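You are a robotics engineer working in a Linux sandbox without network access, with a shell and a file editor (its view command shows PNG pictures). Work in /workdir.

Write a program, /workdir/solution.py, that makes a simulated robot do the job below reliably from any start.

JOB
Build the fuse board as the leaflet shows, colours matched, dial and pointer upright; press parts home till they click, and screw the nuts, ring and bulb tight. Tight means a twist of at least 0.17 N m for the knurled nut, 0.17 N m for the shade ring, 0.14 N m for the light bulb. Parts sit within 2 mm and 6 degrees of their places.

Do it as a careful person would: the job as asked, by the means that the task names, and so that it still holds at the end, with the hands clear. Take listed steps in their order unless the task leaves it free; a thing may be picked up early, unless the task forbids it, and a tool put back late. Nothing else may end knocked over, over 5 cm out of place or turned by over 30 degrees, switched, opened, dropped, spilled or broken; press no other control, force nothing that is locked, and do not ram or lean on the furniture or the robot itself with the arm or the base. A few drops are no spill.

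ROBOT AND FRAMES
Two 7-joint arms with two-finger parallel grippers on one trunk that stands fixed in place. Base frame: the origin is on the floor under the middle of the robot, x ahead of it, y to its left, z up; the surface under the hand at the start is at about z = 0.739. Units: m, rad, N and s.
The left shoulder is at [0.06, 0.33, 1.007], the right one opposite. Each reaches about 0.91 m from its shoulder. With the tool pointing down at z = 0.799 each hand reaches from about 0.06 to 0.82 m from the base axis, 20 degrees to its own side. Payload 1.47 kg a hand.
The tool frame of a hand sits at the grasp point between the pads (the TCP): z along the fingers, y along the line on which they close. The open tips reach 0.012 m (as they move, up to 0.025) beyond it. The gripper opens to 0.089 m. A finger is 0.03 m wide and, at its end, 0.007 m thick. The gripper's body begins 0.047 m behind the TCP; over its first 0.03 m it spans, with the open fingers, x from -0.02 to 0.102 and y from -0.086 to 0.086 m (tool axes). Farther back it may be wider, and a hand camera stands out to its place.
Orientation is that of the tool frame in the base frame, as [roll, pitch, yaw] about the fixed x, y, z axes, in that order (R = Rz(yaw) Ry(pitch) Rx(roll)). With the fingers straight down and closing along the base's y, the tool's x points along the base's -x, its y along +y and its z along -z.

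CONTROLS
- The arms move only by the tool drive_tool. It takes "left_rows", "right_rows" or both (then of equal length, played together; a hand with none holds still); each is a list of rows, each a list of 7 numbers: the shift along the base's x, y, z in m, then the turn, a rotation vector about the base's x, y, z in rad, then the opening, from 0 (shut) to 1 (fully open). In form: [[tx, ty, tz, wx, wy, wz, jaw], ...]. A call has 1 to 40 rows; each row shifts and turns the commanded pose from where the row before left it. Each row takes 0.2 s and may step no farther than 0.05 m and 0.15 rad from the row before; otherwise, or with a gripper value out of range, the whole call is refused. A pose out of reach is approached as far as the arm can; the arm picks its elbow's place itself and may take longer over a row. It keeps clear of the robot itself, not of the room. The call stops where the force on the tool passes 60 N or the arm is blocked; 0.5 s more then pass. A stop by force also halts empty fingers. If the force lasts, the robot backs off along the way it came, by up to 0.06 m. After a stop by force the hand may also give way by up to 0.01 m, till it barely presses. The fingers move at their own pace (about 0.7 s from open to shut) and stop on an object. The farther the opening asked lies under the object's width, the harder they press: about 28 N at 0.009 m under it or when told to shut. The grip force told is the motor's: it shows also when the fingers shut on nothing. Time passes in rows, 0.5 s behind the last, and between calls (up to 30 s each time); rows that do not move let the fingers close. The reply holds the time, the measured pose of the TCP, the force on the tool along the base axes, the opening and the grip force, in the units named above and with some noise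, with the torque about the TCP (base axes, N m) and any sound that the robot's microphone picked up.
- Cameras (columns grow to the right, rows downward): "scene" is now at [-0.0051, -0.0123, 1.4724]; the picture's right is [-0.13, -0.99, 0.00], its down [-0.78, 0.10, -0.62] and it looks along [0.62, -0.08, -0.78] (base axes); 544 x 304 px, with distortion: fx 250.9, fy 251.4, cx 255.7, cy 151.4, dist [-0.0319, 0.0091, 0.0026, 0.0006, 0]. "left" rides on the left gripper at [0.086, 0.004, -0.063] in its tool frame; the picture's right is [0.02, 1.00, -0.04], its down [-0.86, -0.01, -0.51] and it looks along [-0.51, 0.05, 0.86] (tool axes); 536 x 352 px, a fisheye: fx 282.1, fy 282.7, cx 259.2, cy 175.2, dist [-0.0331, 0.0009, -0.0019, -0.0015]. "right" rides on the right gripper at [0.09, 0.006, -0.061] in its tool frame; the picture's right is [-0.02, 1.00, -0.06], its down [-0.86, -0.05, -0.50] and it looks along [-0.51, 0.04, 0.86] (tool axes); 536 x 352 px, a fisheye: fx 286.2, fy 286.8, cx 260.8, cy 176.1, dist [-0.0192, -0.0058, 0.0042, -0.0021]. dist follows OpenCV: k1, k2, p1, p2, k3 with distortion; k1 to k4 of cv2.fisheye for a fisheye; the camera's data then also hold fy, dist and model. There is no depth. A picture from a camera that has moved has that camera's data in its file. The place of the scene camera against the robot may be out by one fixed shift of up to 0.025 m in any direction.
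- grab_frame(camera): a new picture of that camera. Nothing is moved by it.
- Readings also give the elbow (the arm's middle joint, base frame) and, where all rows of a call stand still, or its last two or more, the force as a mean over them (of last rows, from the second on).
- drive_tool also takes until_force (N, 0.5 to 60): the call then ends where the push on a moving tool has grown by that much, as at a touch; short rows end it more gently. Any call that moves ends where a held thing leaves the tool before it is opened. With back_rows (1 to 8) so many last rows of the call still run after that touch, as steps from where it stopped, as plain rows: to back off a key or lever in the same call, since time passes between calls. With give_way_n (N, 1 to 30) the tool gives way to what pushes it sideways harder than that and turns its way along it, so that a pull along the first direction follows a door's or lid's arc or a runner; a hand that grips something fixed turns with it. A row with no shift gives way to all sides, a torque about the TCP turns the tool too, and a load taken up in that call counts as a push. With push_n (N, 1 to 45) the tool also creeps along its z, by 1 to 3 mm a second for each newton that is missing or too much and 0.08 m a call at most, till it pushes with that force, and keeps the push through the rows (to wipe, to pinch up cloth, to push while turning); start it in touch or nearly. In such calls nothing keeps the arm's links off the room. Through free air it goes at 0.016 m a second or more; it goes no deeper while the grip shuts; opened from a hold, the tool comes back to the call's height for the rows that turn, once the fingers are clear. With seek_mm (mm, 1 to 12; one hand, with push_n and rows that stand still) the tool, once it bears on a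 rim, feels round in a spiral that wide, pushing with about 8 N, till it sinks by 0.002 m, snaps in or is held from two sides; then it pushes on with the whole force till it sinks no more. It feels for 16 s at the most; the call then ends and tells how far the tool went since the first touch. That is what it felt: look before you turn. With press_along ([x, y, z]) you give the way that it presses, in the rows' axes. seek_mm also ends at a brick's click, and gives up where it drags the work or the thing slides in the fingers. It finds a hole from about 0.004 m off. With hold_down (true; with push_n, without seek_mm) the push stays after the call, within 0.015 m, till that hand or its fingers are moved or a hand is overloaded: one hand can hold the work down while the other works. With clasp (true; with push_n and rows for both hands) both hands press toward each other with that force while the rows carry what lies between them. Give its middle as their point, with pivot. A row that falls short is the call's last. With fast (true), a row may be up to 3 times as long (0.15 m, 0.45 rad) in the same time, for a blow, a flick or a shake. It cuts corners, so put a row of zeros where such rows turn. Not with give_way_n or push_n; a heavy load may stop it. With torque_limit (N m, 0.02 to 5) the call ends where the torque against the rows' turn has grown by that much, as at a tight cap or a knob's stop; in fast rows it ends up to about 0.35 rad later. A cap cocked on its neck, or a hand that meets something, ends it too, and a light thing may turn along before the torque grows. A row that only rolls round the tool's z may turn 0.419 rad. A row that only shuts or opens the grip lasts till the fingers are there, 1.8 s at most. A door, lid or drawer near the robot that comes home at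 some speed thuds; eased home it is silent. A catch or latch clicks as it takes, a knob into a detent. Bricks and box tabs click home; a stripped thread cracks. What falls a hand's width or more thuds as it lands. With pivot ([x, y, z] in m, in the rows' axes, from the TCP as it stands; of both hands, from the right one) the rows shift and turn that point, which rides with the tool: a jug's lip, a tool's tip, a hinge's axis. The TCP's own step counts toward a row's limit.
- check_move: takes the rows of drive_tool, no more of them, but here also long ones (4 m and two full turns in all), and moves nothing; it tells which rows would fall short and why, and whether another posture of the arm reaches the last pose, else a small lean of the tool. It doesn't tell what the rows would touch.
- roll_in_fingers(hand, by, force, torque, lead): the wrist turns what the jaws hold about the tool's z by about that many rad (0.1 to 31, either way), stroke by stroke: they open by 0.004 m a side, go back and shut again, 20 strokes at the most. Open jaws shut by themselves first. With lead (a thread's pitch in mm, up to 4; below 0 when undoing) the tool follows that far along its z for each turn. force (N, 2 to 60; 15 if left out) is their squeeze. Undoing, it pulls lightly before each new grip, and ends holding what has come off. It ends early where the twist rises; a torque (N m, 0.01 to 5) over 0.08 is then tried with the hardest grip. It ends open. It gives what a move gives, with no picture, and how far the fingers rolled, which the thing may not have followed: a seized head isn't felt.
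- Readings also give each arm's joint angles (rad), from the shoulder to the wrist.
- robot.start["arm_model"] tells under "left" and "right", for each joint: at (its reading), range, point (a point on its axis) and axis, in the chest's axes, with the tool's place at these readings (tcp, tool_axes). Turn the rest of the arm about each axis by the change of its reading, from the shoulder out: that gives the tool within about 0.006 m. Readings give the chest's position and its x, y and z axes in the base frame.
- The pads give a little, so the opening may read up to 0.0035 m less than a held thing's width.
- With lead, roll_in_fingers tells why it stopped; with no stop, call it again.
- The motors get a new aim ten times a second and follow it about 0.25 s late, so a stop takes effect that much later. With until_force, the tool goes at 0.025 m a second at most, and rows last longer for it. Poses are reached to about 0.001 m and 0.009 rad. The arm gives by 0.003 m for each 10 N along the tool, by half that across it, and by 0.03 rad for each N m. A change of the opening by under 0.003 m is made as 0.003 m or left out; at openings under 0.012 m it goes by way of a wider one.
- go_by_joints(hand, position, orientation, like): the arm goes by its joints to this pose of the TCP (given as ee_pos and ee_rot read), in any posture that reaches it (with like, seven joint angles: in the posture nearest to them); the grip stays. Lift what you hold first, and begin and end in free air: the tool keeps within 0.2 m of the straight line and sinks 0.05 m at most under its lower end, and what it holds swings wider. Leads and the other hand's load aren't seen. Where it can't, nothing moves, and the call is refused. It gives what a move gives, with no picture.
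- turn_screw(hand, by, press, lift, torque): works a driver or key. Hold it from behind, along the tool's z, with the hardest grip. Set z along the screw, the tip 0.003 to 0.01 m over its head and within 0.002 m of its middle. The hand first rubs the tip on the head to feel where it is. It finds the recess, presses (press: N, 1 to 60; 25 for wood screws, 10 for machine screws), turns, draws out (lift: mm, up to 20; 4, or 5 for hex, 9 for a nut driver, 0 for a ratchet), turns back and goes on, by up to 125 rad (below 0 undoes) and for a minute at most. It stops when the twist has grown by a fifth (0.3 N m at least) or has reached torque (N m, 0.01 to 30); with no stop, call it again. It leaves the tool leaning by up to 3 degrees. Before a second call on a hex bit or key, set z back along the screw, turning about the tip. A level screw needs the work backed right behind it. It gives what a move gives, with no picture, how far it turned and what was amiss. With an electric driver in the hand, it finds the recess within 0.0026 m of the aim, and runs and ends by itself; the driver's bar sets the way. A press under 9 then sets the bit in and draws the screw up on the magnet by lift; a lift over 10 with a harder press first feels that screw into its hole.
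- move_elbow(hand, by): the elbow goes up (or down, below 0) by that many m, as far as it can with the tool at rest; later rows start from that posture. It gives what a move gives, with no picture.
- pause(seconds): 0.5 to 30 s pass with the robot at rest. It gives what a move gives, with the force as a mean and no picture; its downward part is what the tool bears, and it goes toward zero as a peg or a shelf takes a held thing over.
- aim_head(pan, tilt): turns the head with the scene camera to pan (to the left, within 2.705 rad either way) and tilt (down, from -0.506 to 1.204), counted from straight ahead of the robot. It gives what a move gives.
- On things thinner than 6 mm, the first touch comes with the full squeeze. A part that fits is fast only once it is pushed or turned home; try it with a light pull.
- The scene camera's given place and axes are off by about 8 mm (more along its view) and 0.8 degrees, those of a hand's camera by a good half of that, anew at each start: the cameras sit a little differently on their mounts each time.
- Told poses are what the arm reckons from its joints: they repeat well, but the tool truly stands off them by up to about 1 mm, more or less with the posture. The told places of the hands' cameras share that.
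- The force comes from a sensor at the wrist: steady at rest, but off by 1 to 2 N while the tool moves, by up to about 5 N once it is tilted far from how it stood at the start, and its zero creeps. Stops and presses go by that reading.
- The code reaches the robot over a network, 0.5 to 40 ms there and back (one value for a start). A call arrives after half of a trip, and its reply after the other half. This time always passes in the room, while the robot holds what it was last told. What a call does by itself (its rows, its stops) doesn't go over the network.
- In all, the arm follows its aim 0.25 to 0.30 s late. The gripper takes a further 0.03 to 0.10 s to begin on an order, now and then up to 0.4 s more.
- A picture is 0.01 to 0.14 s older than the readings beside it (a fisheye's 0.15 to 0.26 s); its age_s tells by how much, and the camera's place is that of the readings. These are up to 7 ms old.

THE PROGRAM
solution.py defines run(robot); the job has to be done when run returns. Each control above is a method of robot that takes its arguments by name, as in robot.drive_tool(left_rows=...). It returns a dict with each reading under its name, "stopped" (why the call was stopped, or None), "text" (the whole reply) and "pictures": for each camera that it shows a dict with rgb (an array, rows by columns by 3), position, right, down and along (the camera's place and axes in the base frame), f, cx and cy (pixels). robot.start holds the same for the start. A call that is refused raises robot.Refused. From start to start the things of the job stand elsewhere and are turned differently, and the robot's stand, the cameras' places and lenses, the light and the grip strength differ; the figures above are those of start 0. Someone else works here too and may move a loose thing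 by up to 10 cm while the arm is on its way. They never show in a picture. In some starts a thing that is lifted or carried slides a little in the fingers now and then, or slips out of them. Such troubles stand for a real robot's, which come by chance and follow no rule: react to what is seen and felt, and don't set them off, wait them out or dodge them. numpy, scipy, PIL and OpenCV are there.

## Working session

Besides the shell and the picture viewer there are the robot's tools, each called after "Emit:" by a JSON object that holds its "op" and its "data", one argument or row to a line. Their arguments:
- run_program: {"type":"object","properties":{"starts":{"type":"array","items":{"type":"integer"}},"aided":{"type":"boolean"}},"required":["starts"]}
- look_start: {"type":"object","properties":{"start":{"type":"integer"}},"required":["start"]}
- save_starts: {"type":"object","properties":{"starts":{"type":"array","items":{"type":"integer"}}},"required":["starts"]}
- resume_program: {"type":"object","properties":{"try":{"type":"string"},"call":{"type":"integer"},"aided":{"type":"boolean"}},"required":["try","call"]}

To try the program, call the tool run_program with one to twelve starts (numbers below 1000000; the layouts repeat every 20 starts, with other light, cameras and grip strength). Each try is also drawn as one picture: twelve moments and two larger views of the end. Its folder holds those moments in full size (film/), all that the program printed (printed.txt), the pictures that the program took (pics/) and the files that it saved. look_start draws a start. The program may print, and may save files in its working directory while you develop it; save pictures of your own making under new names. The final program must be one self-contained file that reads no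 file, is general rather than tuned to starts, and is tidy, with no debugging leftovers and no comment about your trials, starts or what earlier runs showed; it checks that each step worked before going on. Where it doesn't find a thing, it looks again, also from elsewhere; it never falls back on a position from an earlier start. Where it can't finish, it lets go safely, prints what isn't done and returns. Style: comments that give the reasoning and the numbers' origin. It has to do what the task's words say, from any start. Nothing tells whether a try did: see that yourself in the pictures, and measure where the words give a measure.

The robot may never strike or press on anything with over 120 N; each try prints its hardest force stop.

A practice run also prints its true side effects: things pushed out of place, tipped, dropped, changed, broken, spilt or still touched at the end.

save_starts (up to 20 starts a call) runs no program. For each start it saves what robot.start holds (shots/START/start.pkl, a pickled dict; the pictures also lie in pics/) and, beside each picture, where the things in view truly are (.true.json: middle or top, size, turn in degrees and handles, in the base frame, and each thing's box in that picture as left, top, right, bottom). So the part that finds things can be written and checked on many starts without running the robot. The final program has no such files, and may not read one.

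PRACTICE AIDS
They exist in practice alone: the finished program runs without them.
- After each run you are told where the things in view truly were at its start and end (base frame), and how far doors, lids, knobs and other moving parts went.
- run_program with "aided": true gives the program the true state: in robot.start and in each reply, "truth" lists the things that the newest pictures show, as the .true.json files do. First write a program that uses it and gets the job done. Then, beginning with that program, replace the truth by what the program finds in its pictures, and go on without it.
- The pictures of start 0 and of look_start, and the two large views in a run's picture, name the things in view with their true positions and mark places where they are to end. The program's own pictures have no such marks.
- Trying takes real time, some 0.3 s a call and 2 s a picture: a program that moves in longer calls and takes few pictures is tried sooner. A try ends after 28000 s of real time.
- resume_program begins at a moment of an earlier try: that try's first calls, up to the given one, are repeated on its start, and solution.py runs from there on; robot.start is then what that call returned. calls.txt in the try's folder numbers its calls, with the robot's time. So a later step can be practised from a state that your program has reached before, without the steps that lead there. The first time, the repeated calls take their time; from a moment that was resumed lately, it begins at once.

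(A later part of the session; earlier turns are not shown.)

```bash
cd /workdir && cat src/f_arm.py src/g_kinds.py
```

```text
# ---------------------------------------------------------------------------------------------
# Moving one arm.

TOUCH = 4       # N; the force reads up to 2 N off while the tool moves


def raised(T, height):
    return pose(height * Z) @ T


def tool_down(yaw, lean=0.0):
    """The tool pointing down with its camera towards yaw, its fingers leaning to that side."""
    return turn(yaw * Z) @ turn(np.pi * X) @ turn(lean * Y)


class Arm:
    def __init__(self, robot, side, bench):
        self.robot, self.side, self.bench, self.other = robot, side, bench, None
        # The left elbow has to lean away from the wall.
        self.swivels = (0.3, 0.7, 1.1) if side == 'left' else (0.0,)
        self.jaw, self.camera_error = 1.0, np.eye(4)
        self.read(robot.start)
        self.parked = self.joints
        self.camera = inverse(self.tool) @ self.view(robot.start).told

    def read(self, reply):
        def value(name):
            return np.array(reply[f'{self.side}_{name}'])

        self.tool = pose(value('ee_pos'), Rotation.from_euler('xyz', value('ee_rot')).as_matrix())
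        self.joints, self.gap, self.force = value('joint angles'), value('finger_gap'), value('ft_force')
        self.stopped, self.text = reply.get('stopped'), reply.get('text', '')
        self.reply = reply  # DEV

    def call(self, control, **arguments):
        try:
            self.read(getattr(self.robot, control)(**arguments))
        except self.robot.Refused as refusal:
            raise Trouble(f'{control} was refused: {refusal}') from None
        log_call(self, control, arguments)  # DEV

    def view(self, reply):
        return View(reply['pictures'][self.side], self.side, self.tool, self.gap, self.camera_error)

    def look(self):
        # A picture is up to 0.26 s old, so the arm has to stand first.
        self.drive()
        reply = self.robot.grab_frame(camera=self.side)
        log_picture(self, reply)  # DEV
        return self.view(reply)

    def drive(self, shift=(0, 0, 0), spin=(0, 0, 0), gap=None, step=0.03, rows=1, **options):
        """A straight move in equal rows."""
        if gap is not None:
            self.jaw = float(np.clip(gap / FULL_GAP, 0, 1))
        rows = int(max(rows, np.ceil(np.linalg.norm(shift) / step), np.ceil(np.linalg.norm(spin) / 0.1)))
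        row = [*map(float, np.r_[shift, spin] / rows), self.jaw]
        self.call('drive_tool', **{self.side + '_rows': [row] * rows}, **options)

    def move(self, goal, **options):
        self.drive(goal[:3, 3] - self.tool[:3, 3], turn_of(goal @ inverse(self.tool)), **options)

    def reach(self, goal, **options):
        """Moves to a pose, and takes out the millimetre by which a move falls short."""
        for _ in range(3):
            self.move(goal, **options)
            if self.stopped or distance(self.tool, goal) < 0.3 * MM:
                break
        if self.stopped or distance(self.tool, goal) > 3 * MM:
            raise Trouble(f'the pose was not reached: {self.stopped}')

    def feel_to(self, goal, slowly=0.008):
        """Goes down to a pose, the last stretch slowly; a touch ends it. Tells the way left."""
        for short, step in ((slowly, 0.005), (0, 0.002)):
            if self.tool[2, 3] > goal[2, 3] + short + 0.3 * MM:
                self.move(raised(goal, short), step=step, until_force=TOUCH)
                if self.stopped:
                    break
        return self.tool[2, 3] - goal[2, 3]

    def rise_to(self, height):
        self.drive(max(0, height - self.tool[2, 3]) * Z, step=0.02)

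    def press(self, force, deepest, till_click=True):
        """From a touch, builds up a downward force. Tells the commanded way and whether it clicked.

        The arm gives by 0.5 mm for each newton, and outwards by half of that. So each step aims
        towards the shoulder, and yields to the side force, which would else shove the board away.
        """
        zero, way = self.force, np.zeros(3)
        inward = unit((SHOULDER[self.side] - self.tool[:3, 3]) * (1, 1, 0))
        while (load := self.force - zero)[2] < force - 1 and self.tool[2, 3] > deepest and way[2] > -0.06:
            down = min(6, 0.5 * (force - load[2]) + 0.5) * MM
            shift = down * (0.45 * inward - Z) + 0.5 * MM * load * (1, 1, 0)
            self.drive(shift, step=0.003)
            way += shift
            if self.stopped or (till_click and 'snap' in self.text):
                break
        return way, 'snap' in self.text

    def postures(self, tools, rise=0.0):
        """Joint angles for each pose raised by rise, from where the arm can go straight down to it.

        They are NaN where there are none that keep the links clear. The other arm counts as parked.
        """
        joints = np.full((len(tools), 7), np.nan)
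        for bend, swivel in itertools.product((1, -1), self.swivels):
            wanted, below = np.flatnonzero(np.isnan(joints[:, 0])), None
            for height in sorted({0, rise}):
                found = joint_angles(self.side, raised(tools[wanted], height), swivel, bend)
                # With a nearly straight wrist, a short move of the tool would whirl the forearm.
                good = np.abs(found[:, 5]) > 0.2
                if below is not None:
                    good &= np.abs(found - below).max(1) < 0.7
                good[good] = self.bench.arm_room(self, found[good], self.other.parked) > 0
                wanted, below = wanted[good], found[good]
            joints[wanted] = below
        return joints

    def rooms(self, joints, load):
        """What the links, the gripper and the load have to spare on their way, for each posture."""
        tools, bench = link_frames(self.side, joints)[2], self.bench
        points = carried(tools, np.vstack([finger_points(self.gap)[:20], *load]))
        return (bench.arm_room(self, joints, self.other.joints), bench.hand_room(tools, self.gap, 1) - 0.012,
                bench.headroom(points, 1).min(1) - 0.012,
                points[..., 2].min(1) - bench.top - 0.06)       # a part may have been moved unseen

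    def way_is_clear(self, start, end, load):
        joints = np.linspace(start, end, 3 + int(np.abs(end - start).max() / 0.06))
        tools = link_frames(self.side, joints)[2]
        # An end that is already tight may be left, or reached, without coming any closer.
        free = all(room.min() > min(0, room[0], room[-1]) - 2 * MM for room in self.rooms(joints, load))
        path = tools[:, :3, 3]
        line = np.linspace(path[0], path[-1], 20)
        astray = np.linalg.norm(path[:, None] - line, axis=2).min(1).max()
        return free and astray < 0.18 and path[:, 2].min() > line[:, 2].min() - 0.04

    def travel(self, joints, load=()):
        """Goes to a posture by the joints, over as few and as low way points as keep it clear.

        load: points of a held part, in the tool's frame.
        """
        start, stops = self.joints, []
        goal = link_frames(self.side, joints)[2][0]
        if not self.way_is_clear(start, joints, load):
            halfway = link_frames(self.side, (start + joints) / 2)[2][0]
            ready = pose(SHOULDER[self.side] * (1, 0.5, 1) + (0.36, 0, 0.03))
            tools = [nudged(T, lift * Z + back * unit(SHOULDER[self.side] - T[:3, 3]))
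                     for lift, back in ((0.03, 0), (0.06, 0), (0.1, 0.02), (0.17, 0.08))
                     for T in (halfway, self.tool, goal)]
            ways = self.postures(np.array(tools + [ready @ tool_down(yaw) for yaw in (0, -1.6, 1.6)]))
            ways = [(start + joints) / 2, *ways[~np.isnan(ways[:, 0])]]
            ways = [q for q in ways if np.min(self.rooms(q, load)) > 0]
            firsts = [q for q in ways if self.way_is_clear(start, q, load)]
            lasts = [q for q in ways if self.way_is_clear(q, joints, load)]
            routes = itertools.chain(([a] for a in firsts for b in lasts if a is b),
                                     ([a, b] for a in firsts for b in lasts if self.way_is_clear(a, b, load)))
            stops = next(routes, None)
            if stops is None:
                raise Trouble('no clear way')
        for q in [*stops, joints]:
            T = link_frames(self.side, q)[2][0]
            self.call('go_by_joints', hand=self.side, position=T[:3, 3].tolist(), like=q.tolist(),
                      orientation=Rotation.from_matrix(T[:3, :3]).as_euler('xyz').tolist())
            if self.stopped:
                raise Trouble(f'the way was cut short: {self.stopped}')

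    def go_to_best(self, tools, costs):
        """Goes to the cheapest of these poses that it can, counting the joints' way as a cost."""
        joints = self.postures(tools)
        costs = costs + 0.04 * np.abs(joints - self.joints).max(1)
        costs[np.isnan(costs) | (self.bench.hand_room(tools, FULL_GAP, 1) < 0.02)] = np.inf
        for i in np.argsort(costs)[:min(6, np.isfinite(costs).sum())]:
            with contextlib.suppress(Trouble):
                return self.travel(joints[i])
        raise Trouble('no pose within reach')

    def park(self):
        """Draws the hand back before its own shoulder, out of the other's way."""
        side = np.sign(SHOULDER[self.side][1])
        places = [(0.3, side * y, 1.08) for y in (0.48, 0.42, 0.36, 0.3, 0.24)]
        if np.linalg.norm(self.tool[:3, 3] - places, axis=1).min() > 0.01:
            self.go_to_best(np.array([pose(at) @ tool_down(0) for at in places]), np.arange(5.0))
        self.parked = self.joints

    def look_at(self, point, span, jitter=0.0):
        """A picture of a point, from as steeply above and as near to span away as the arm can."""
        tools, costs = [], []
        outward = np.arctan2(*(point - SHOULDER[self.side])[1::-1])
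        for slant, yaw in [(0, 0), *itertools.product((0.2, 0.4, 0.6, 0.8), (-0.5, 0, 0.5))]:
            sight = pose(point) @ tool_down(outward + yaw, slant)
            for roll, farther in itertools.product(np.arange(-3, 5) * np.pi / 4, (0, 0.04, 0.08, 0.13)):
                # The picture's up is the tool's x.
                tools.append(sight @ pose(-(span + farther) * Z) @ turn((roll + np.pi / 2) * Z))
                costs.append(slant ** 2 + 3 * farther + 0.02 * abs(roll))
        costs = np.array(costs) + jitter * CHANCE.random(len(costs))
        self.go_to_best(np.array(tools) @ inverse(self.camera), costs)
        return self.look()


# ---------------------------------------------------------------------------------------------
# The kinds of parts: how each can lie, how it looks then, and how it can be held.

ROUND, HALF_TURN, ONE_WAY = 0, 2, 1      # symmetry about the upright axis
PIXEL = 1.5 * MM                         # of a template
BUSH, LAMP, KNOB, METER = 'cable bush', 'pilot lamp', 'selector knob', 'voltmeter'
BASE, CARRIER, BLOCK, LINK = 'fuse base', 'fuse carrier', 'neutral block', 'brass link'
NUT, HOLDER, RING, BULB, STAND = 'knurled nut', 'lamp holder', 'shade ring', 'light bulb', 'bulb stand'


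class Pinch:
    """All ways for the pads to close on a part along one axis, as tool poses in the part's frame."""

    def __init__(self, shape, axis, width, middle):
        cloud = np.vstack([shape.edges[:, :3], shape.skin[:, :3]])
        across = (cloud - middle) @ axis
        wider = cloud[np.abs(across) > width / 2 + 0.5 * MM]
        faces = [cloud[np.abs(across - side * width / 2) < 0.16 * MM] for side in (-1, 1)]
        x, tip = np.mgrid[-10:10.1:2.5, -12:16.1:1].reshape(2, -1, 1) * MM
        down = X if axis[2] else -Z
        tools, costs, leans = [], [], []
        for number, (y, lean) in enumerate(itertools.product((axis, -axis), np.arange(0, 360, 7.5) * DEG)):
            frame = pose(middle, np.c_[cross(y, down), y, down]) @ turn(lean * Y)
            # How far the points reach in from the edges of a pad, which is 30 mm wide.
            foul, *holds = (np.minimum(15 * MM - np.abs(p[:, 0] - x), tip - p[:, 2]).max(1, initial=-1) / MM
                            for p in (apply(inverse(frame), points) for points in (wider, *faces)))
            hold = np.minimum(*holds)
            good = (hold > 3.5) & (foul < -1.2)
            shifts = np.tile(np.eye(4), (good.sum(), 1, 1))
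            shifts[:, 0, 3:], shifts[:, 2, 3:] = x[good], tip[good] - fingertip(width)
            tools.append(frame @ shifts)
            costs.append(0.02 * (10 - hold[good]).clip(0) ** 2 + (12 * abs(x) + 6 * abs(tip - 4 * MM))[good, 0])
            leans.append(np.full(good.sum(), number))
        order = np.argsort(np.concatenate(costs))
        self.tools, self.costs, self.leans = (np.concatenate(a)[order] for a in (tools, costs, leans))
        self.width = width


class Kind:
    def __init__(self, name, drawing, scale, symmetry, pinches, tips, lies=0):
        """pinches: (axis, width, middle) of the places where the part can be held.

        tips: (axis, degrees) by which it can lie tipped over; lies: how it usually does.
        """
        self.name, self.shape, self.symmetry, self.lies = name, drawing.scaled(scale), symmetry, lies
        self.tinted = (self.shape.skin[:, 7] == TINT).any()
        self.height = 2 * self.shape.middle[2]
        self.rests = [self.resting(turn(axis * angle * DEG)) for axis, angle in ((Z, 0), *tips)]
        self.pinches = [Pinch(self.shape, axis, width * scale * MM, middle * scale * MM)
                        for axis, width, middle in pinches]
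        self.templates = {}

    def resting(self, T):
        """The part, turned as in T, on the plane z = 0 with its middle over the origin."""
        T = pose(-T[:3, :3] @ self.shape.middle, T[:3, :3])
        return nudged(T, -apply(T, self.shape.outer)[:, 2].min() * Z)

    def looks(self, rest, slant):
        """Poses and templates for an eye that leans by slant towards x.

        A template lists (layer, row, column) of 40 skin, 40 edge and 16 background samples.
        """
        if (rest, slant) not in self.templates:
            axes = turn(slant * Y)[:3, :3]
            eye = 0.28 * axes[:, 2] + AIM_HEIGHT * Z

            def flat(points):
                p = (points - eye) @ axes
                return p[:, :2] * -0.28 / p[:, 2:] / PIXEL

            def evenly(weights):
                return np.searchsorted(np.cumsum(weights) / weights.sum(), np.arange(0.5, 40) / 40)

            steps = 2 * int(self.shape.radius / (2 * MM))
            yaws = np.arange(steps) * 2 * np.pi / steps
            if abs(self.rests[rest][2, 2]) > 0.99:
                yaws = yaws[:steps // self.symmetry if self.symmetry else 1]
            poses, templates = [turn(yaw * Z) @ self.rests[rest] for yaw in yaws], []
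            for T in poses:
                skin, areas, paints = self.shape.skin_seen(apply(inverse(T), eye))
                points, strokes = self.shape.edges_seen(apply(inverse(T), eye))
                edges = flat(apply(T, points))
                ways = flat(apply(T, points + strokes)) - edges
                layers = EDGE_LAYER + np.round(np.arctan2(*ways.T) * 6 / np.pi) % 6
                templates.append(np.vstack([
                    np.c_[paints, flat(apply(T, skin))][evenly(areas)],
                    np.c_[layers, edges][evenly(np.linalg.norm(ways, axis=1))],
                    np.c_[np.full(16, GROUND), around(edges, 4 * MM / PIXEL)]]))
            self.templates[rest, slant] = poses, np.round(templates).astype('i4')
        return self.templates[rest, slant]


def around(points, margin):
    """Sixteen points just outside the convex outline of these."""
    hull = cv2.convexHull((points[:, None] + margin * circle(8)[:, :2]).reshape(-1, 2).astype('f4'))[:, 0]
    hull = np.vstack([hull, hull[0]])
    along = np.r_[0, np.cumsum(np.linalg.norm(np.diff(hull, axis=0), axis=1))]
    return np.stack([np.interp(np.arange(16) / 16 * along[-1], along, c) for c in hull.T], 1)


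def make_kinds(scale):
    side, over = (Y, 90), (Y, 180)
    return {name: Kind(name, drawing, scale, *rest) for name, drawing, *rest in (
        (BUSH, draw_bush(), ROUND, [(Y, 26.6, 16 * Z), (Z, 21.4, 10.7 * Z)], [side, (Y, 70), over]),
        (LAMP, draw_lamp(), ROUND, [(Y, 29, 23 * Z), (Y, 25.9, 30 * Z), (Z, 37.6, 18.8 * Z)],
         [(Y, 79), (Y, 102), over], 1),
        (KNOB, draw_knob(), ONE_WAY, [(X, 11, 13 * Z), (Y, 34, 2 * Y + 13 * Z), (Y, 36, Y + 8 * Z), (X, 34, 2 * Z)],
         [(Y, 121), (Y, -121), (X, 96), (X, -70), over]),
        (METER, draw_meter(), ONE_WAY, [(Y, 54, 26 * Z), (Y, 45, 10 * Z)], [side, (Y, 77), over]),
        (BASE, draw_base(), HALF_TURN, [(X, 32, 19 * Z), (Y, 78, 14 * Z), (Z, 28.2, 14.1 * Z)],
         [side, over, (X, 90)]),
        (CARRIER, draw_carrier(), HALF_TURN, [(X, 18.4, 29 * Z), (Y, 63, 18.5 * Z), (Z, 39, 19.5 * Z)],
         [side, (Y, 76), (Y, 103), over], 1),
        (BLOCK, draw_block(), HALF_TURN, [(X, 26, 9 * Z), (Z, 18, 9 * Z)], [side]),
        (LINK, draw_link(), HALF_TURN, [(X, 16, 6 * Z)], [side, (X, 164)]),
        (NUT, draw_nut(), ROUND, [(Y, 24.5, 11 * Z), (Z, 17.7, 8.85 * Z)], [side, over]),
        (HOLDER, draw_holder(), ROUND, [(Y, 32.1, 35 * Z), (Y, 54, 13 * Z)], [(Y, 110), (Y, 42), side, over]),
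        (RING, draw_ring(), ROUND, [(Y, 42.5, 8 * Z)], [side]),
        (BULB, draw_bulb(), ROUND, [(Y, 44.9, 51 * Z), (Z, 73.1, 36.55 * Z)], [(Y, 78)], 1),
        (STAND, draw_stand(), HALF_TURN, [], []))}
```

```bash
cd /workdir && cat src/h_find.py src/i_plan.py
```

```text
# ---------------------------------------------------------------------------------------------
# Finding things in the pictures.

RED, YELLOW, BLUE = 'red', 'yellow', 'blue'
GROUND, EDGE_LAYER = ANY + 1, ANY + 2       # the layers that follow the paints'
AIM_HEIGHT = 0.015                          # about the middle of a part

# Mean and spread of each paint's tones, less the panel's in the same camera.
TONES = {WHITE: ((0.16, 0.11, 0.15), (0.04, 0.06, 0.32)), BLACK: ((0.18, 0.08, -1.0), (0.06, 0.09, 0.32)),
         BRASS: ((0.35, 0.6, -0.35), (0.06, 0.11, 0.38)), BROWN: ((0.47, 0.33, -0.85), (0.08, 0.1, 0.3)),
         STEEL: ((0.18, 0.1, -0.3), (0.06, 0.09, 0.3)), PANEL: ((0, 0, 0), (0.03, 0.03, 0.25)),
         RED: ((1.05, 0.22, -0.7), (0.35, 0.15, 0.35)), YELLOW: ((0.36, 1.1, -0.4), (0.06, 0.42, 0.33)),
         BLUE: ((-0.12, -0.45, -0.6), (0.2, 0.22, 0.3)), TIMBER: ((0.38, 0.38, -0.7), (0.12, 0.2, 0.4))}


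def likelihood(tones, mean, spread):
    """A density with long tails, as shade and blur often carry a pixel far from its paint."""
    far = (tones - np.float32(mean)) / np.float32(spread)
    return (1 + dot(far, far) / 6) ** -4.5 / np.prod(spread)


class Finder:
    def __init__(self, bench):
        self.bench, self.panel = bench, {}

    def find_board(self, views):
        """A rough pose and size: the panel is the one large thing with a cool colour."""
        grid = self.bench.grid(2, PANEL_TOP * MM)
        tones, weights = 0, 1e-9
        for view in views:
            pixels = view.project(grid)
            weight = view.shows(pixels)[..., None] * unit(view.eye - grid)[..., 2:] ** 6
            tones, weights = tones + weight * (sample(view.tones, pixels) - self.bench.wood[view.side]), weights + weight
        tones = (tones / weights).astype('f4')
        broad = cv2.medianBlur((tones * 100 + 150).clip(0, 255).astype('u1'), 29) / 100 - 1.5
        within = (np.abs(grid[..., 0] - 0.55) < 0.25) & (grid @ self.bench.wall[0] < self.bench.wall[1] - 0.1)
        redness = np.where(within & (grid[..., 1] > -0.45), cv2.blur(broad[..., 0], (15, 15)), 9)
        seed = np.unravel_index(redness.argmin(), redness.shape)
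        mask = np.linalg.norm((tones - broad[seed]) / (0.075, 0.11, 0.6), axis=2) < 1
        labels = cv2.connectedComponents(cv2.morphologyEx(mask.astype('u1'), cv2.MORPH_OPEN, disc(2)))[1]
        near = labels[(np.linalg.norm(grid - grid[seed], axis=2) < 0.1) & (labels > 0)]
        if not len(near):
            raise Trouble('the board is not in sight')
        middle, size, angle = cv2.minAreaRect(grid[labels == np.bincount(near).argmax()][:, :2].astype('f4'))
        T = pose((*middle, self.bench.top)) @ turn((angle + 90 * (size[0] < size[1])) * DEG * Z)
        scale = (sum(size) + 0.01) / sum(BOARD_SIZE) / MM
        # The coloured patches tell which edge is the top.
        patches = np.array([(x + dx, PATCH_Y, 0) for x in WAYS for dx in (-8, 0, 8)]) * scale * MM
        colour = np.linalg.norm((tones - broad[seed])[..., :2], axis=2)
        return max((T, T @ turn(np.pi * Z)),
                   key=lambda T: colour[tuple(self.bench.cells(apply(T, patches)).T // 2)].sum()), scale

    def tones_of(self, shape, T, views, paint):
        """The tones of the pixels that show this paint of the shape."""
        tones = []
        for view in views:
            points, _, paints = shape.skin_seen(apply(inverse(T), view.eye))
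            pixels = view.project(apply(T, points[paints == paint]))
            tones.append(sample(view.tones, pixels)[view.shows(pixels)] - self.panel.get(view.side, 0))
        return np.vstack(tones)

    def learn_panel(self, board, T, views):
        self.panel = {side: np.median(self.tones_of(board, T, [v for v in views if v.side == side], PANEL), 0)
                      for side in self.bench.wood}

    @staticmethod
    def tints(tones):
        """How far these tones, on the whole, depart from white towards each tint."""
        hue = unit((tones[:, :2] - TONES[WHITE][0][:2]).sum(0))
        return {c: hue @ unit(np.subtract(TONES[c][0], TONES[WHITE][0])[:2]) for c in (RED, YELLOW, BLUE)}

    def patch_colours(self, board, scale, views):
        """The colours of the three ways, from left to right; the board bears the leaflet's marks."""
        tints = []
        for x in WAYS:
            points = apply(board, np.array([(x + dx, PATCH_Y, PANEL_TOP) for dx in (-8, 0, 8)]) * scale * MM)
            tints.append(self.tints(np.vstack([sample(v.tones, v.project(points)) - self.panel[v.side]
                                               for v in self.best_views(points[1], views, (), 3)])))
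        return max(itertools.permutations(tints[0]), key=lambda order: sum(t[c] for t, c in zip(tints, order)))

    def paint_layers(self, tones, side, outside=True):
        """For each paint, and for the ground, how much these tones speak for it (0 to 1)."""
        wood = self.bench.wood[side].copy()
        # The light falls unevenly, so the wood's brightness is taken from among these tones.
        alike = np.linalg.norm((tones - wood)[..., :2], axis=-1) < 0.06
        wood[2] = np.median(np.r_[tones[alike & outside][:, 2], wood[2]])
        wood = likelihood(tones, wood, (0.03, 0.04, 0.17))
        p = {paint: likelihood(tones - self.panel[side], *TONES[paint]) for paint in TONES}
        p[TINT], p[ANY] = p[RED] + p[YELLOW] + p[BLUE], 3.0
        ground = wood + p[PANEL]
        return np.array([p[k] / (p[k] + (wood if k == PANEL else ground) + 3) for k in range(GROUND)]
                        + [ground / (ground + 3)], 'f4')

    def merit(self, shape, T, views, others=()):
        """How well the pictures agree with the shape at T (0 to 1): colours, edges, surroundings."""
        sums, totals = np.zeros(3), np.full(3, 1e-9)
        for view in views:
            points, areas, paints = shape.skin_seen(apply(inverse(T), view.eye))
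            pixels = view.project(apply(T, points))
            areas = areas * (view.shows(pixels) & ~view.hidden(apply(T, points), others)) / areas.sum()
            edges = view.project(view.outline(shape, T, others)[0])
            if len(edges) < 8:
                continue
            ring = around(edges, 2 + 2.5 * MM * view.focal[0] / np.linalg.norm(view.eye - T[:3, 3]))
            layers = self.paint_layers(sample(view.tones, np.vstack([pixels, ring])), view.side,
                                       np.arange(-len(pixels), 16) >= 0)
            sums += (areas @ layers[paints, np.arange(len(paints))], areas.sum() * view.agreement(shape, T, others),
                     view.shows(ring) @ layers[GROUND, -16:])
            totals += areas.sum(), areas.sum(), view.shows(ring).sum()
        self.terms = sums / totals  # DEV
        colours, edges, ground = sums / totals
        return (0.45 * colours + 0.55 * edges) * (0.4 + 0.6 * ground) * min(1, totals[0] / 0.3)

    @staticmethod
    def best_views(point, views, others, count):
        """The pictures that show this place nearest, steepest and least covered."""
        places = point + np.vstack([0.03 * circle(8), 0.012 * circle(8)])
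        worth = [np.mean(v.shows(v.project(places)) & ~v.hidden(places, others)) ** 3
                 * (v.eye[2] - point[2]) / np.linalg.norm(v.eye - point) ** 2.5 for v in views]
        return [views[i] for i in np.argsort(worth)[::-1][:count] if worth[i] > max(0.2, 0.4 * max(worth))]

    def scan(self, view, spot, wanted):
        """The best template of each (kind, rest) within 3 cm of a spot: (score, kind, rest, pose)."""
        sight = unit(view.eye - spot - AIM_HEIGHT * Z)
        facing, slant = turn(np.arctan2(sight[1], sight[0]) * Z), np.arccos(sight[2])
        axes = (facing @ turn(slant * Y))[:3, :2].T * PIXEL
        pixels = view.project(spot + AIM_HEIGHT * Z + np.moveaxis(np.mgrid[-69:70, -69:70], 0, -1) @ axes)
        rgb = cv2.GaussianBlur(sample(view.rgb, pixels).astype('f4'), (0, 0), 0.7)
        across, down = (cv2.Sobel(rgb, -1, i, 1 - i) / 4 for i in (1, 0))
        rises = np.array([np.linalg.norm(down * c - across * s, axis=2) for c, s, _ in circle(12)[:6]])
        rises *= (rises / (rises.max(0) + 1)) ** 4
        layers = np.vstack([self.paint_layers(sample(view.tones, pixels), view.side), rises / (rises + 14)])
        layers = (np.where(view.shows(pixels), layers, 0.35) * 255).astype('u1')
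        windows = np.lib.stride_tricks.sliding_window_view(layers, (39, 39), (1, 2))
        for kind, rest in wanted:
            poses, t = kind.looks(rest, round(slant / 0.2) * 0.2)
            scores = windows[t[..., 0], t[..., 1] + 50, t[..., 2] + 50].sum(1, dtype='u2')
            i, *place = np.unravel_index(scores.argmax(), scores.shape)
            shift = np.subtract(place, 19) @ axes
            yield scores.max() / 96 / 255, kind, rest, pose(spot + shift - sight * shift[2] / sight[2]) @ facing @ poses[i]

    def search(self, wanted, spots, views, others):
        """Sightings (merit, kind, colour, pose) of the wanted (kind, rest) near these spots, best first."""
        guesses = [guess for spot in spots for view in self.best_views(spot + AIM_HEIGHT * Z, views, others, 1)
                   for guess in self.scan(view, spot, wanted)]
        tried, sightings = {pair: [] for pair in wanted}, []
        for score, kind, rest, T in sorted(guesses, key=lambda g: -g[0]):
            before = tried[kind, rest]
            if score > 0.35 and len(before) < 10 and all(distance(T, U) > 0.01 for U in before):
                before.append(T)
                best = self.best_views(apply(T, kind.shape.middle), views, others, 3)
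                if best:
                    sightings.append(self.examine(kind, T, best, others))
        return sorted(sightings, key=lambda s: -s[0])

    def examine(self, kind, T, views, others):
        size = views[0].focal[0] * MM / np.linalg.norm(views[0].eye - T[:3, 3])
        T = fit(kind.shape, T, views, FLAT, np.maximum(2, size * np.array([3.5, 2.5, 2, 1.5, 1])), others)
        tints = self.tints(self.tones_of(kind.shape, T, views, TINT))
        colour = max(tints, key=tints.get) if kind.tinted else None
        return self.merit(kind.shape, T, views, others), kind, colour, T


# ---------------------------------------------------------------------------------------------
# The leaflet's steps, and how to bring a part to its seat.

PRESS, SCREW = 'press', 'screw'

# places: on the panel. home: height of the part's underside over the panel when it is home.
# entry: how far above home it meets the rim or the pegs. floor: how far above its underside the
# fingers must keep. finish: PRESS with the fingers this far apart, or SCREW on with this pitch.
Step = collections.namedtuple('Step', 'name places home entry floor finish measure')
STEPS = (Step(BUSH, BUSHES_AT, -11.5, 11.5, 11.5, PRESS, 0),
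         Step(LAMP, [(x, LAMP_Y) for x in WAYS], -21, 21, 21, PRESS, 0),
         Step(KNOB, [KNOB_AT], 0, 11.5, 0, PRESS, 0),
         Step(METER, [METER_AT], -20, 20, 20, PRESS, 42),
         Step(BASE, [(x, FUSE_Y) for x in WAYS], 0, 10, 0, PRESS, 19),
         Step(CARRIER, [(x, FUSE_Y) for x in WAYS], 12.2, 16, 16, PRESS, 0),
         Step(BLOCK, [NEUTRAL_AT], 0, 29, 0, PRESS, 0),
         Step(LINK, [NEUTRAL_AT], 18, 11, 0, PRESS, 0),
         Step(NUT, STUDS_AT, 20.6, 8.4, 8.6, SCREW, 1.25),
         Step(HOLDER, [HOLDER_AT], -9, 9, 9, PRESS, 19),
         Step(RING, [HOLDER_AT], 9, 29, 1, SCREW, 3),
         Step(BULB, [HOLDER_AT], 19, 19, 19, SCREW, 3.6))

RISE = 0.08                 # the tool comes down from, and leaves to, this height
SLACK = 0.012               # the open fingers stand so much wider than the part
SPINS = hinge(2, np.arange(24) * 15 * DEG)

# The arm takes the part at the tool pose pick, with this opening, and lets it go at drop. held is
# the part's pose in the tool's frame; seat the number of its seat, or None if it goes on the bench.
Move = collections.namedtuple('Move', 'cost arm pick drop held width opening seat')
NO_MOVE = Move(np.inf, *[None] * 7)


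class Part:
    def __init__(self, kind, colour, T, ground):
        self.kind, self.colour, self.pose, self.ground = kind, colour, T, ground

    @property
    def spot(self):
        return np.r_[apply(self.pose, self.kind.shape.middle)[:2], self.ground]


class Stage:
    """Poses of a part that differ only in place and heading, and what each costs from there on.

    The fingers keep above ground; the tool leans by max_lean at most, at lean_cost for each rad^2.
    """

    def __init__(self, poses, ground, costs=0.0, max_lean=65 * DEG, lean_cost=0.8, slack=SLACK, focus=None):
        self.poses, self.ground, self.costs = poses, ground, costs + np.zeros(len(poses))
        self.max_lean, self.lean_cost, self.slack, self.focus = max_lean, lean_cost, slack, focus


class Planner:
    """Works back from the seats: upright on the bench, before that on its side, before that as it lies.

    A part is set down on the way if it has to be turned up, handed to the other arm or held anew.
    Costs count in such extra moves.
    """

    def __init__(self, arms, bench, kind, step, seats, floor, focus):
        self.arms, self.bench, self.kind = arms, bench, kind
        self.cylinder = kind.symmetry == ROUND or kind.name == METER
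        self.twins = SPINS if self.cylinder else SPINS[::24 // kind.symmetry]
        # Nuts and ring are turned as they are held. The bulb can't stand on the bench, so it is
        # set into the holder with the tool leaning, and held anew there.
        leaning = (85 * DEG, 0.3) if kind.name == BULB else (3 * DEG, 0) if step.finish == SCREW else (35 * DEG, 4)
        poses = (np.array(seats)[:, None] @ self.twins).reshape(-1, 4, 4)
        self.stages = [Stage(poses, seats[0][2, 3] + floor, 0, *leaning, slack=0.006, focus=focus)]

    def grips(self, pinch, stages):
        """For each lean, the best grip that suits both stages, and its cost."""
        good, costs = True, pinch.costs
        points = np.vstack([finger_points(pinch.width)[:20], BODY_POINTS])
        margins = np.r_[np.full(20, 1.8 * MM), np.full(len(BODY_POINTS), 14 * MM)]
        for stage in stages:
            up = stage.poses[0][2] @ pinch.tools
            lean = np.arccos(-up[:, 2].clip(-1, 1))
            good = good & (lean < stage.max_lean) & (np.abs(up[:, 1]) < 0.26)
            good[good] = (up[good, :3] @ points.T + up[good, 3:] - margins).min(1) > stage.ground
            costs = costs + stage.lean_cost * lean ** 2 + 2 * np.abs(up[:, 1])
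        chosen = np.flatnonzero(good)[np.unique(pinch.leans[good], return_index=True)[1]]
        return pinch.tools[chosen], costs[chosen]

    def efforts(self, arm, stage, grips, width):
        """What it costs the arm to have each grip (rows) on each of the stage's poses (columns)."""
        tools = (stage.poses @ grips[:, None]).reshape(-1, 4, 4)
        costs, opening = np.tile(stage.costs, len(grips)), min(FULL_GAP, width + stage.slack)
        flange = tools[:, :3, 3] - WRIST_TO_TCP[2] * tools[:, :3, 2]
        free = np.isfinite(costs) & (np.linalg.norm(flange - SHOULDER[arm.side], axis=1) < 0.725)
        free[free] = self.bench.hand_room(tools[free], opening) > 0.5 * MM
        tools, costs[~free] = tools[free], np.inf
        joints = arm.postures(tools, RISE)
        costs[free] += (0.25 * (self.bench.hand_room(tools, opening, 1) < 0)
                        + 2 * (1.1 - joints[:, 3]).clip(0) ** 2 + (np.abs(joints[:, 6]) - 2.5).clip(0)
                        + 0.5 * (0.6 - joints[:, 5]).clip(0, 0.6) + 0.04 * np.abs(joints - arm.joints).max(1))
        if stage.focus is not None:
            costs[free] += 1.5 * np.linalg.norm(((tools @ arm.camera)[:, :3, 3] - stage.focus)[:, :2], axis=1)
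        return np.nan_to_num(costs, nan=np.inf, posinf=np.inf).reshape(len(grips), -1)

    def moves(self, start, end):
        """The cheapest move from each of one stage's poses to the next stage."""
        best = [NO_MOVE] * len(start.poses)
        for pinch in self.kind.pinches:
            grips, costs = self.grips(pinch, (start, end))
            for arm in self.arms if len(grips) and pinch.width < FULL_GAP - 4 * MM else ():
                taking = self.efforts(arm, start, grips, pinch.width) + costs[:, None]
                usable = np.flatnonzero(np.isfinite(taking).any(1))
                usable = usable[np.argsort(taking[usable].min(1))[:16]]
                if not len(usable):
                    continue
                leaving = self.efforts(arm, end, grips[usable], pinch.width)
                # The voltmeter can be taken from any side, but has to arrive with its dial upright.
                paired = self.kind.name == METER and end is self.stages[0]
                ends = np.arange(len(start.poses))[None] % 24 if paired else leaving.argmin(1)[:, None]
                totals = taking[usable] + np.take_along_axis(leaving, ends, 1)
                for i, g in enumerate(totals.argmin(0)):
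                    if totals[g, i] < best[i].cost:
                        j, grip = np.broadcast_to(ends, totals.shape)[g, i], grips[usable[g]]
                        best[i] = Move(totals[g, i], arm, start.poses[i] @ grip, end.poses[j] @ grip, inverse(grip),
                                       pinch.width, min(FULL_GAP, pinch.width + start.slack),
                                       j // len(self.twins) if end is self.stages[0] else None)
        return best

    def stage(self, number, rest):
        if number == len(self.stages):
            spots = np.array([pose(at) for at in self.bench.free_spots(self.kind.shape.radius)])
            spins = SPINS if self.kind.name == METER else SPINS[::2]
            stage = Stage((spots[:, None] @ spins @ rest).reshape(-1, 4, 4), self.bench.top)
            stage.costs = 1 + np.array([move.cost for move in self.moves(stage, self.stages[-1])])
            self.stages.append(stage)
        return self.stages[number]

    def next_move(self, part, may_seat=True, jitter=0.0):
        kind, upright = self.kind, part.pose[2, 2] > 0.98
        poses = pose(part.spot) @ SPINS @ pose(-part.spot) @ part.pose
        period = 24 // len(self.twins) if abs(part.pose[2, 2]) > 0.98 else 24
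        askew = np.abs((np.arange(24) + period // 2) % period - period // 2) * 15
        noise = jitter * CHANCE.random(24)
        square = Stage(poses, part.ground, np.where(askew == 0, noise, np.inf))
        tight = Stage(poses, part.ground, square.costs + 0.7, slack=SLACK / 2)
        # Wide open fingers can also take a part askew: it turns as they close. That extends the reach.
        rough = Stage(poses, part.ground, np.where((askew > 0) & (askew <= 45), 1 + askew / 30 + noise, np.inf),
                      slack=0.055)
        rests = [None, *kind.rests[kind.name == BULB:2]]
        if not upright and abs(part.pose[2] @ kind.rests[1][2] - part.pose[2, 3] * kind.rests[1][2, 3]) < 0.9:
            rests.append(kind.resting(part.pose))
        best = NO_MOVE
        for number, rest in enumerate(rests[:2] if upright else rests):
            if number and best.cost < self.stages[number - 1].costs.min() + (1.5 if upright else 2.2):
                break
            if number or (may_seat and (upright or kind.name == BULB)):
                for start in (square, tight, rough) if number else (square, tight):
                    if best.cost > start.costs.min() + self.stage(number, rest).costs.min():
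                        best = min(best, *self.moves(start, self.stages[number]), key=lambda move: move.cost)
        if best.arm is None:
            raise Trouble(f'no way to take the {kind.name}')
        if kind.name == METER and upright:
            return best._replace(held=inverse(best.pick) @ part.pose)
        return best
```

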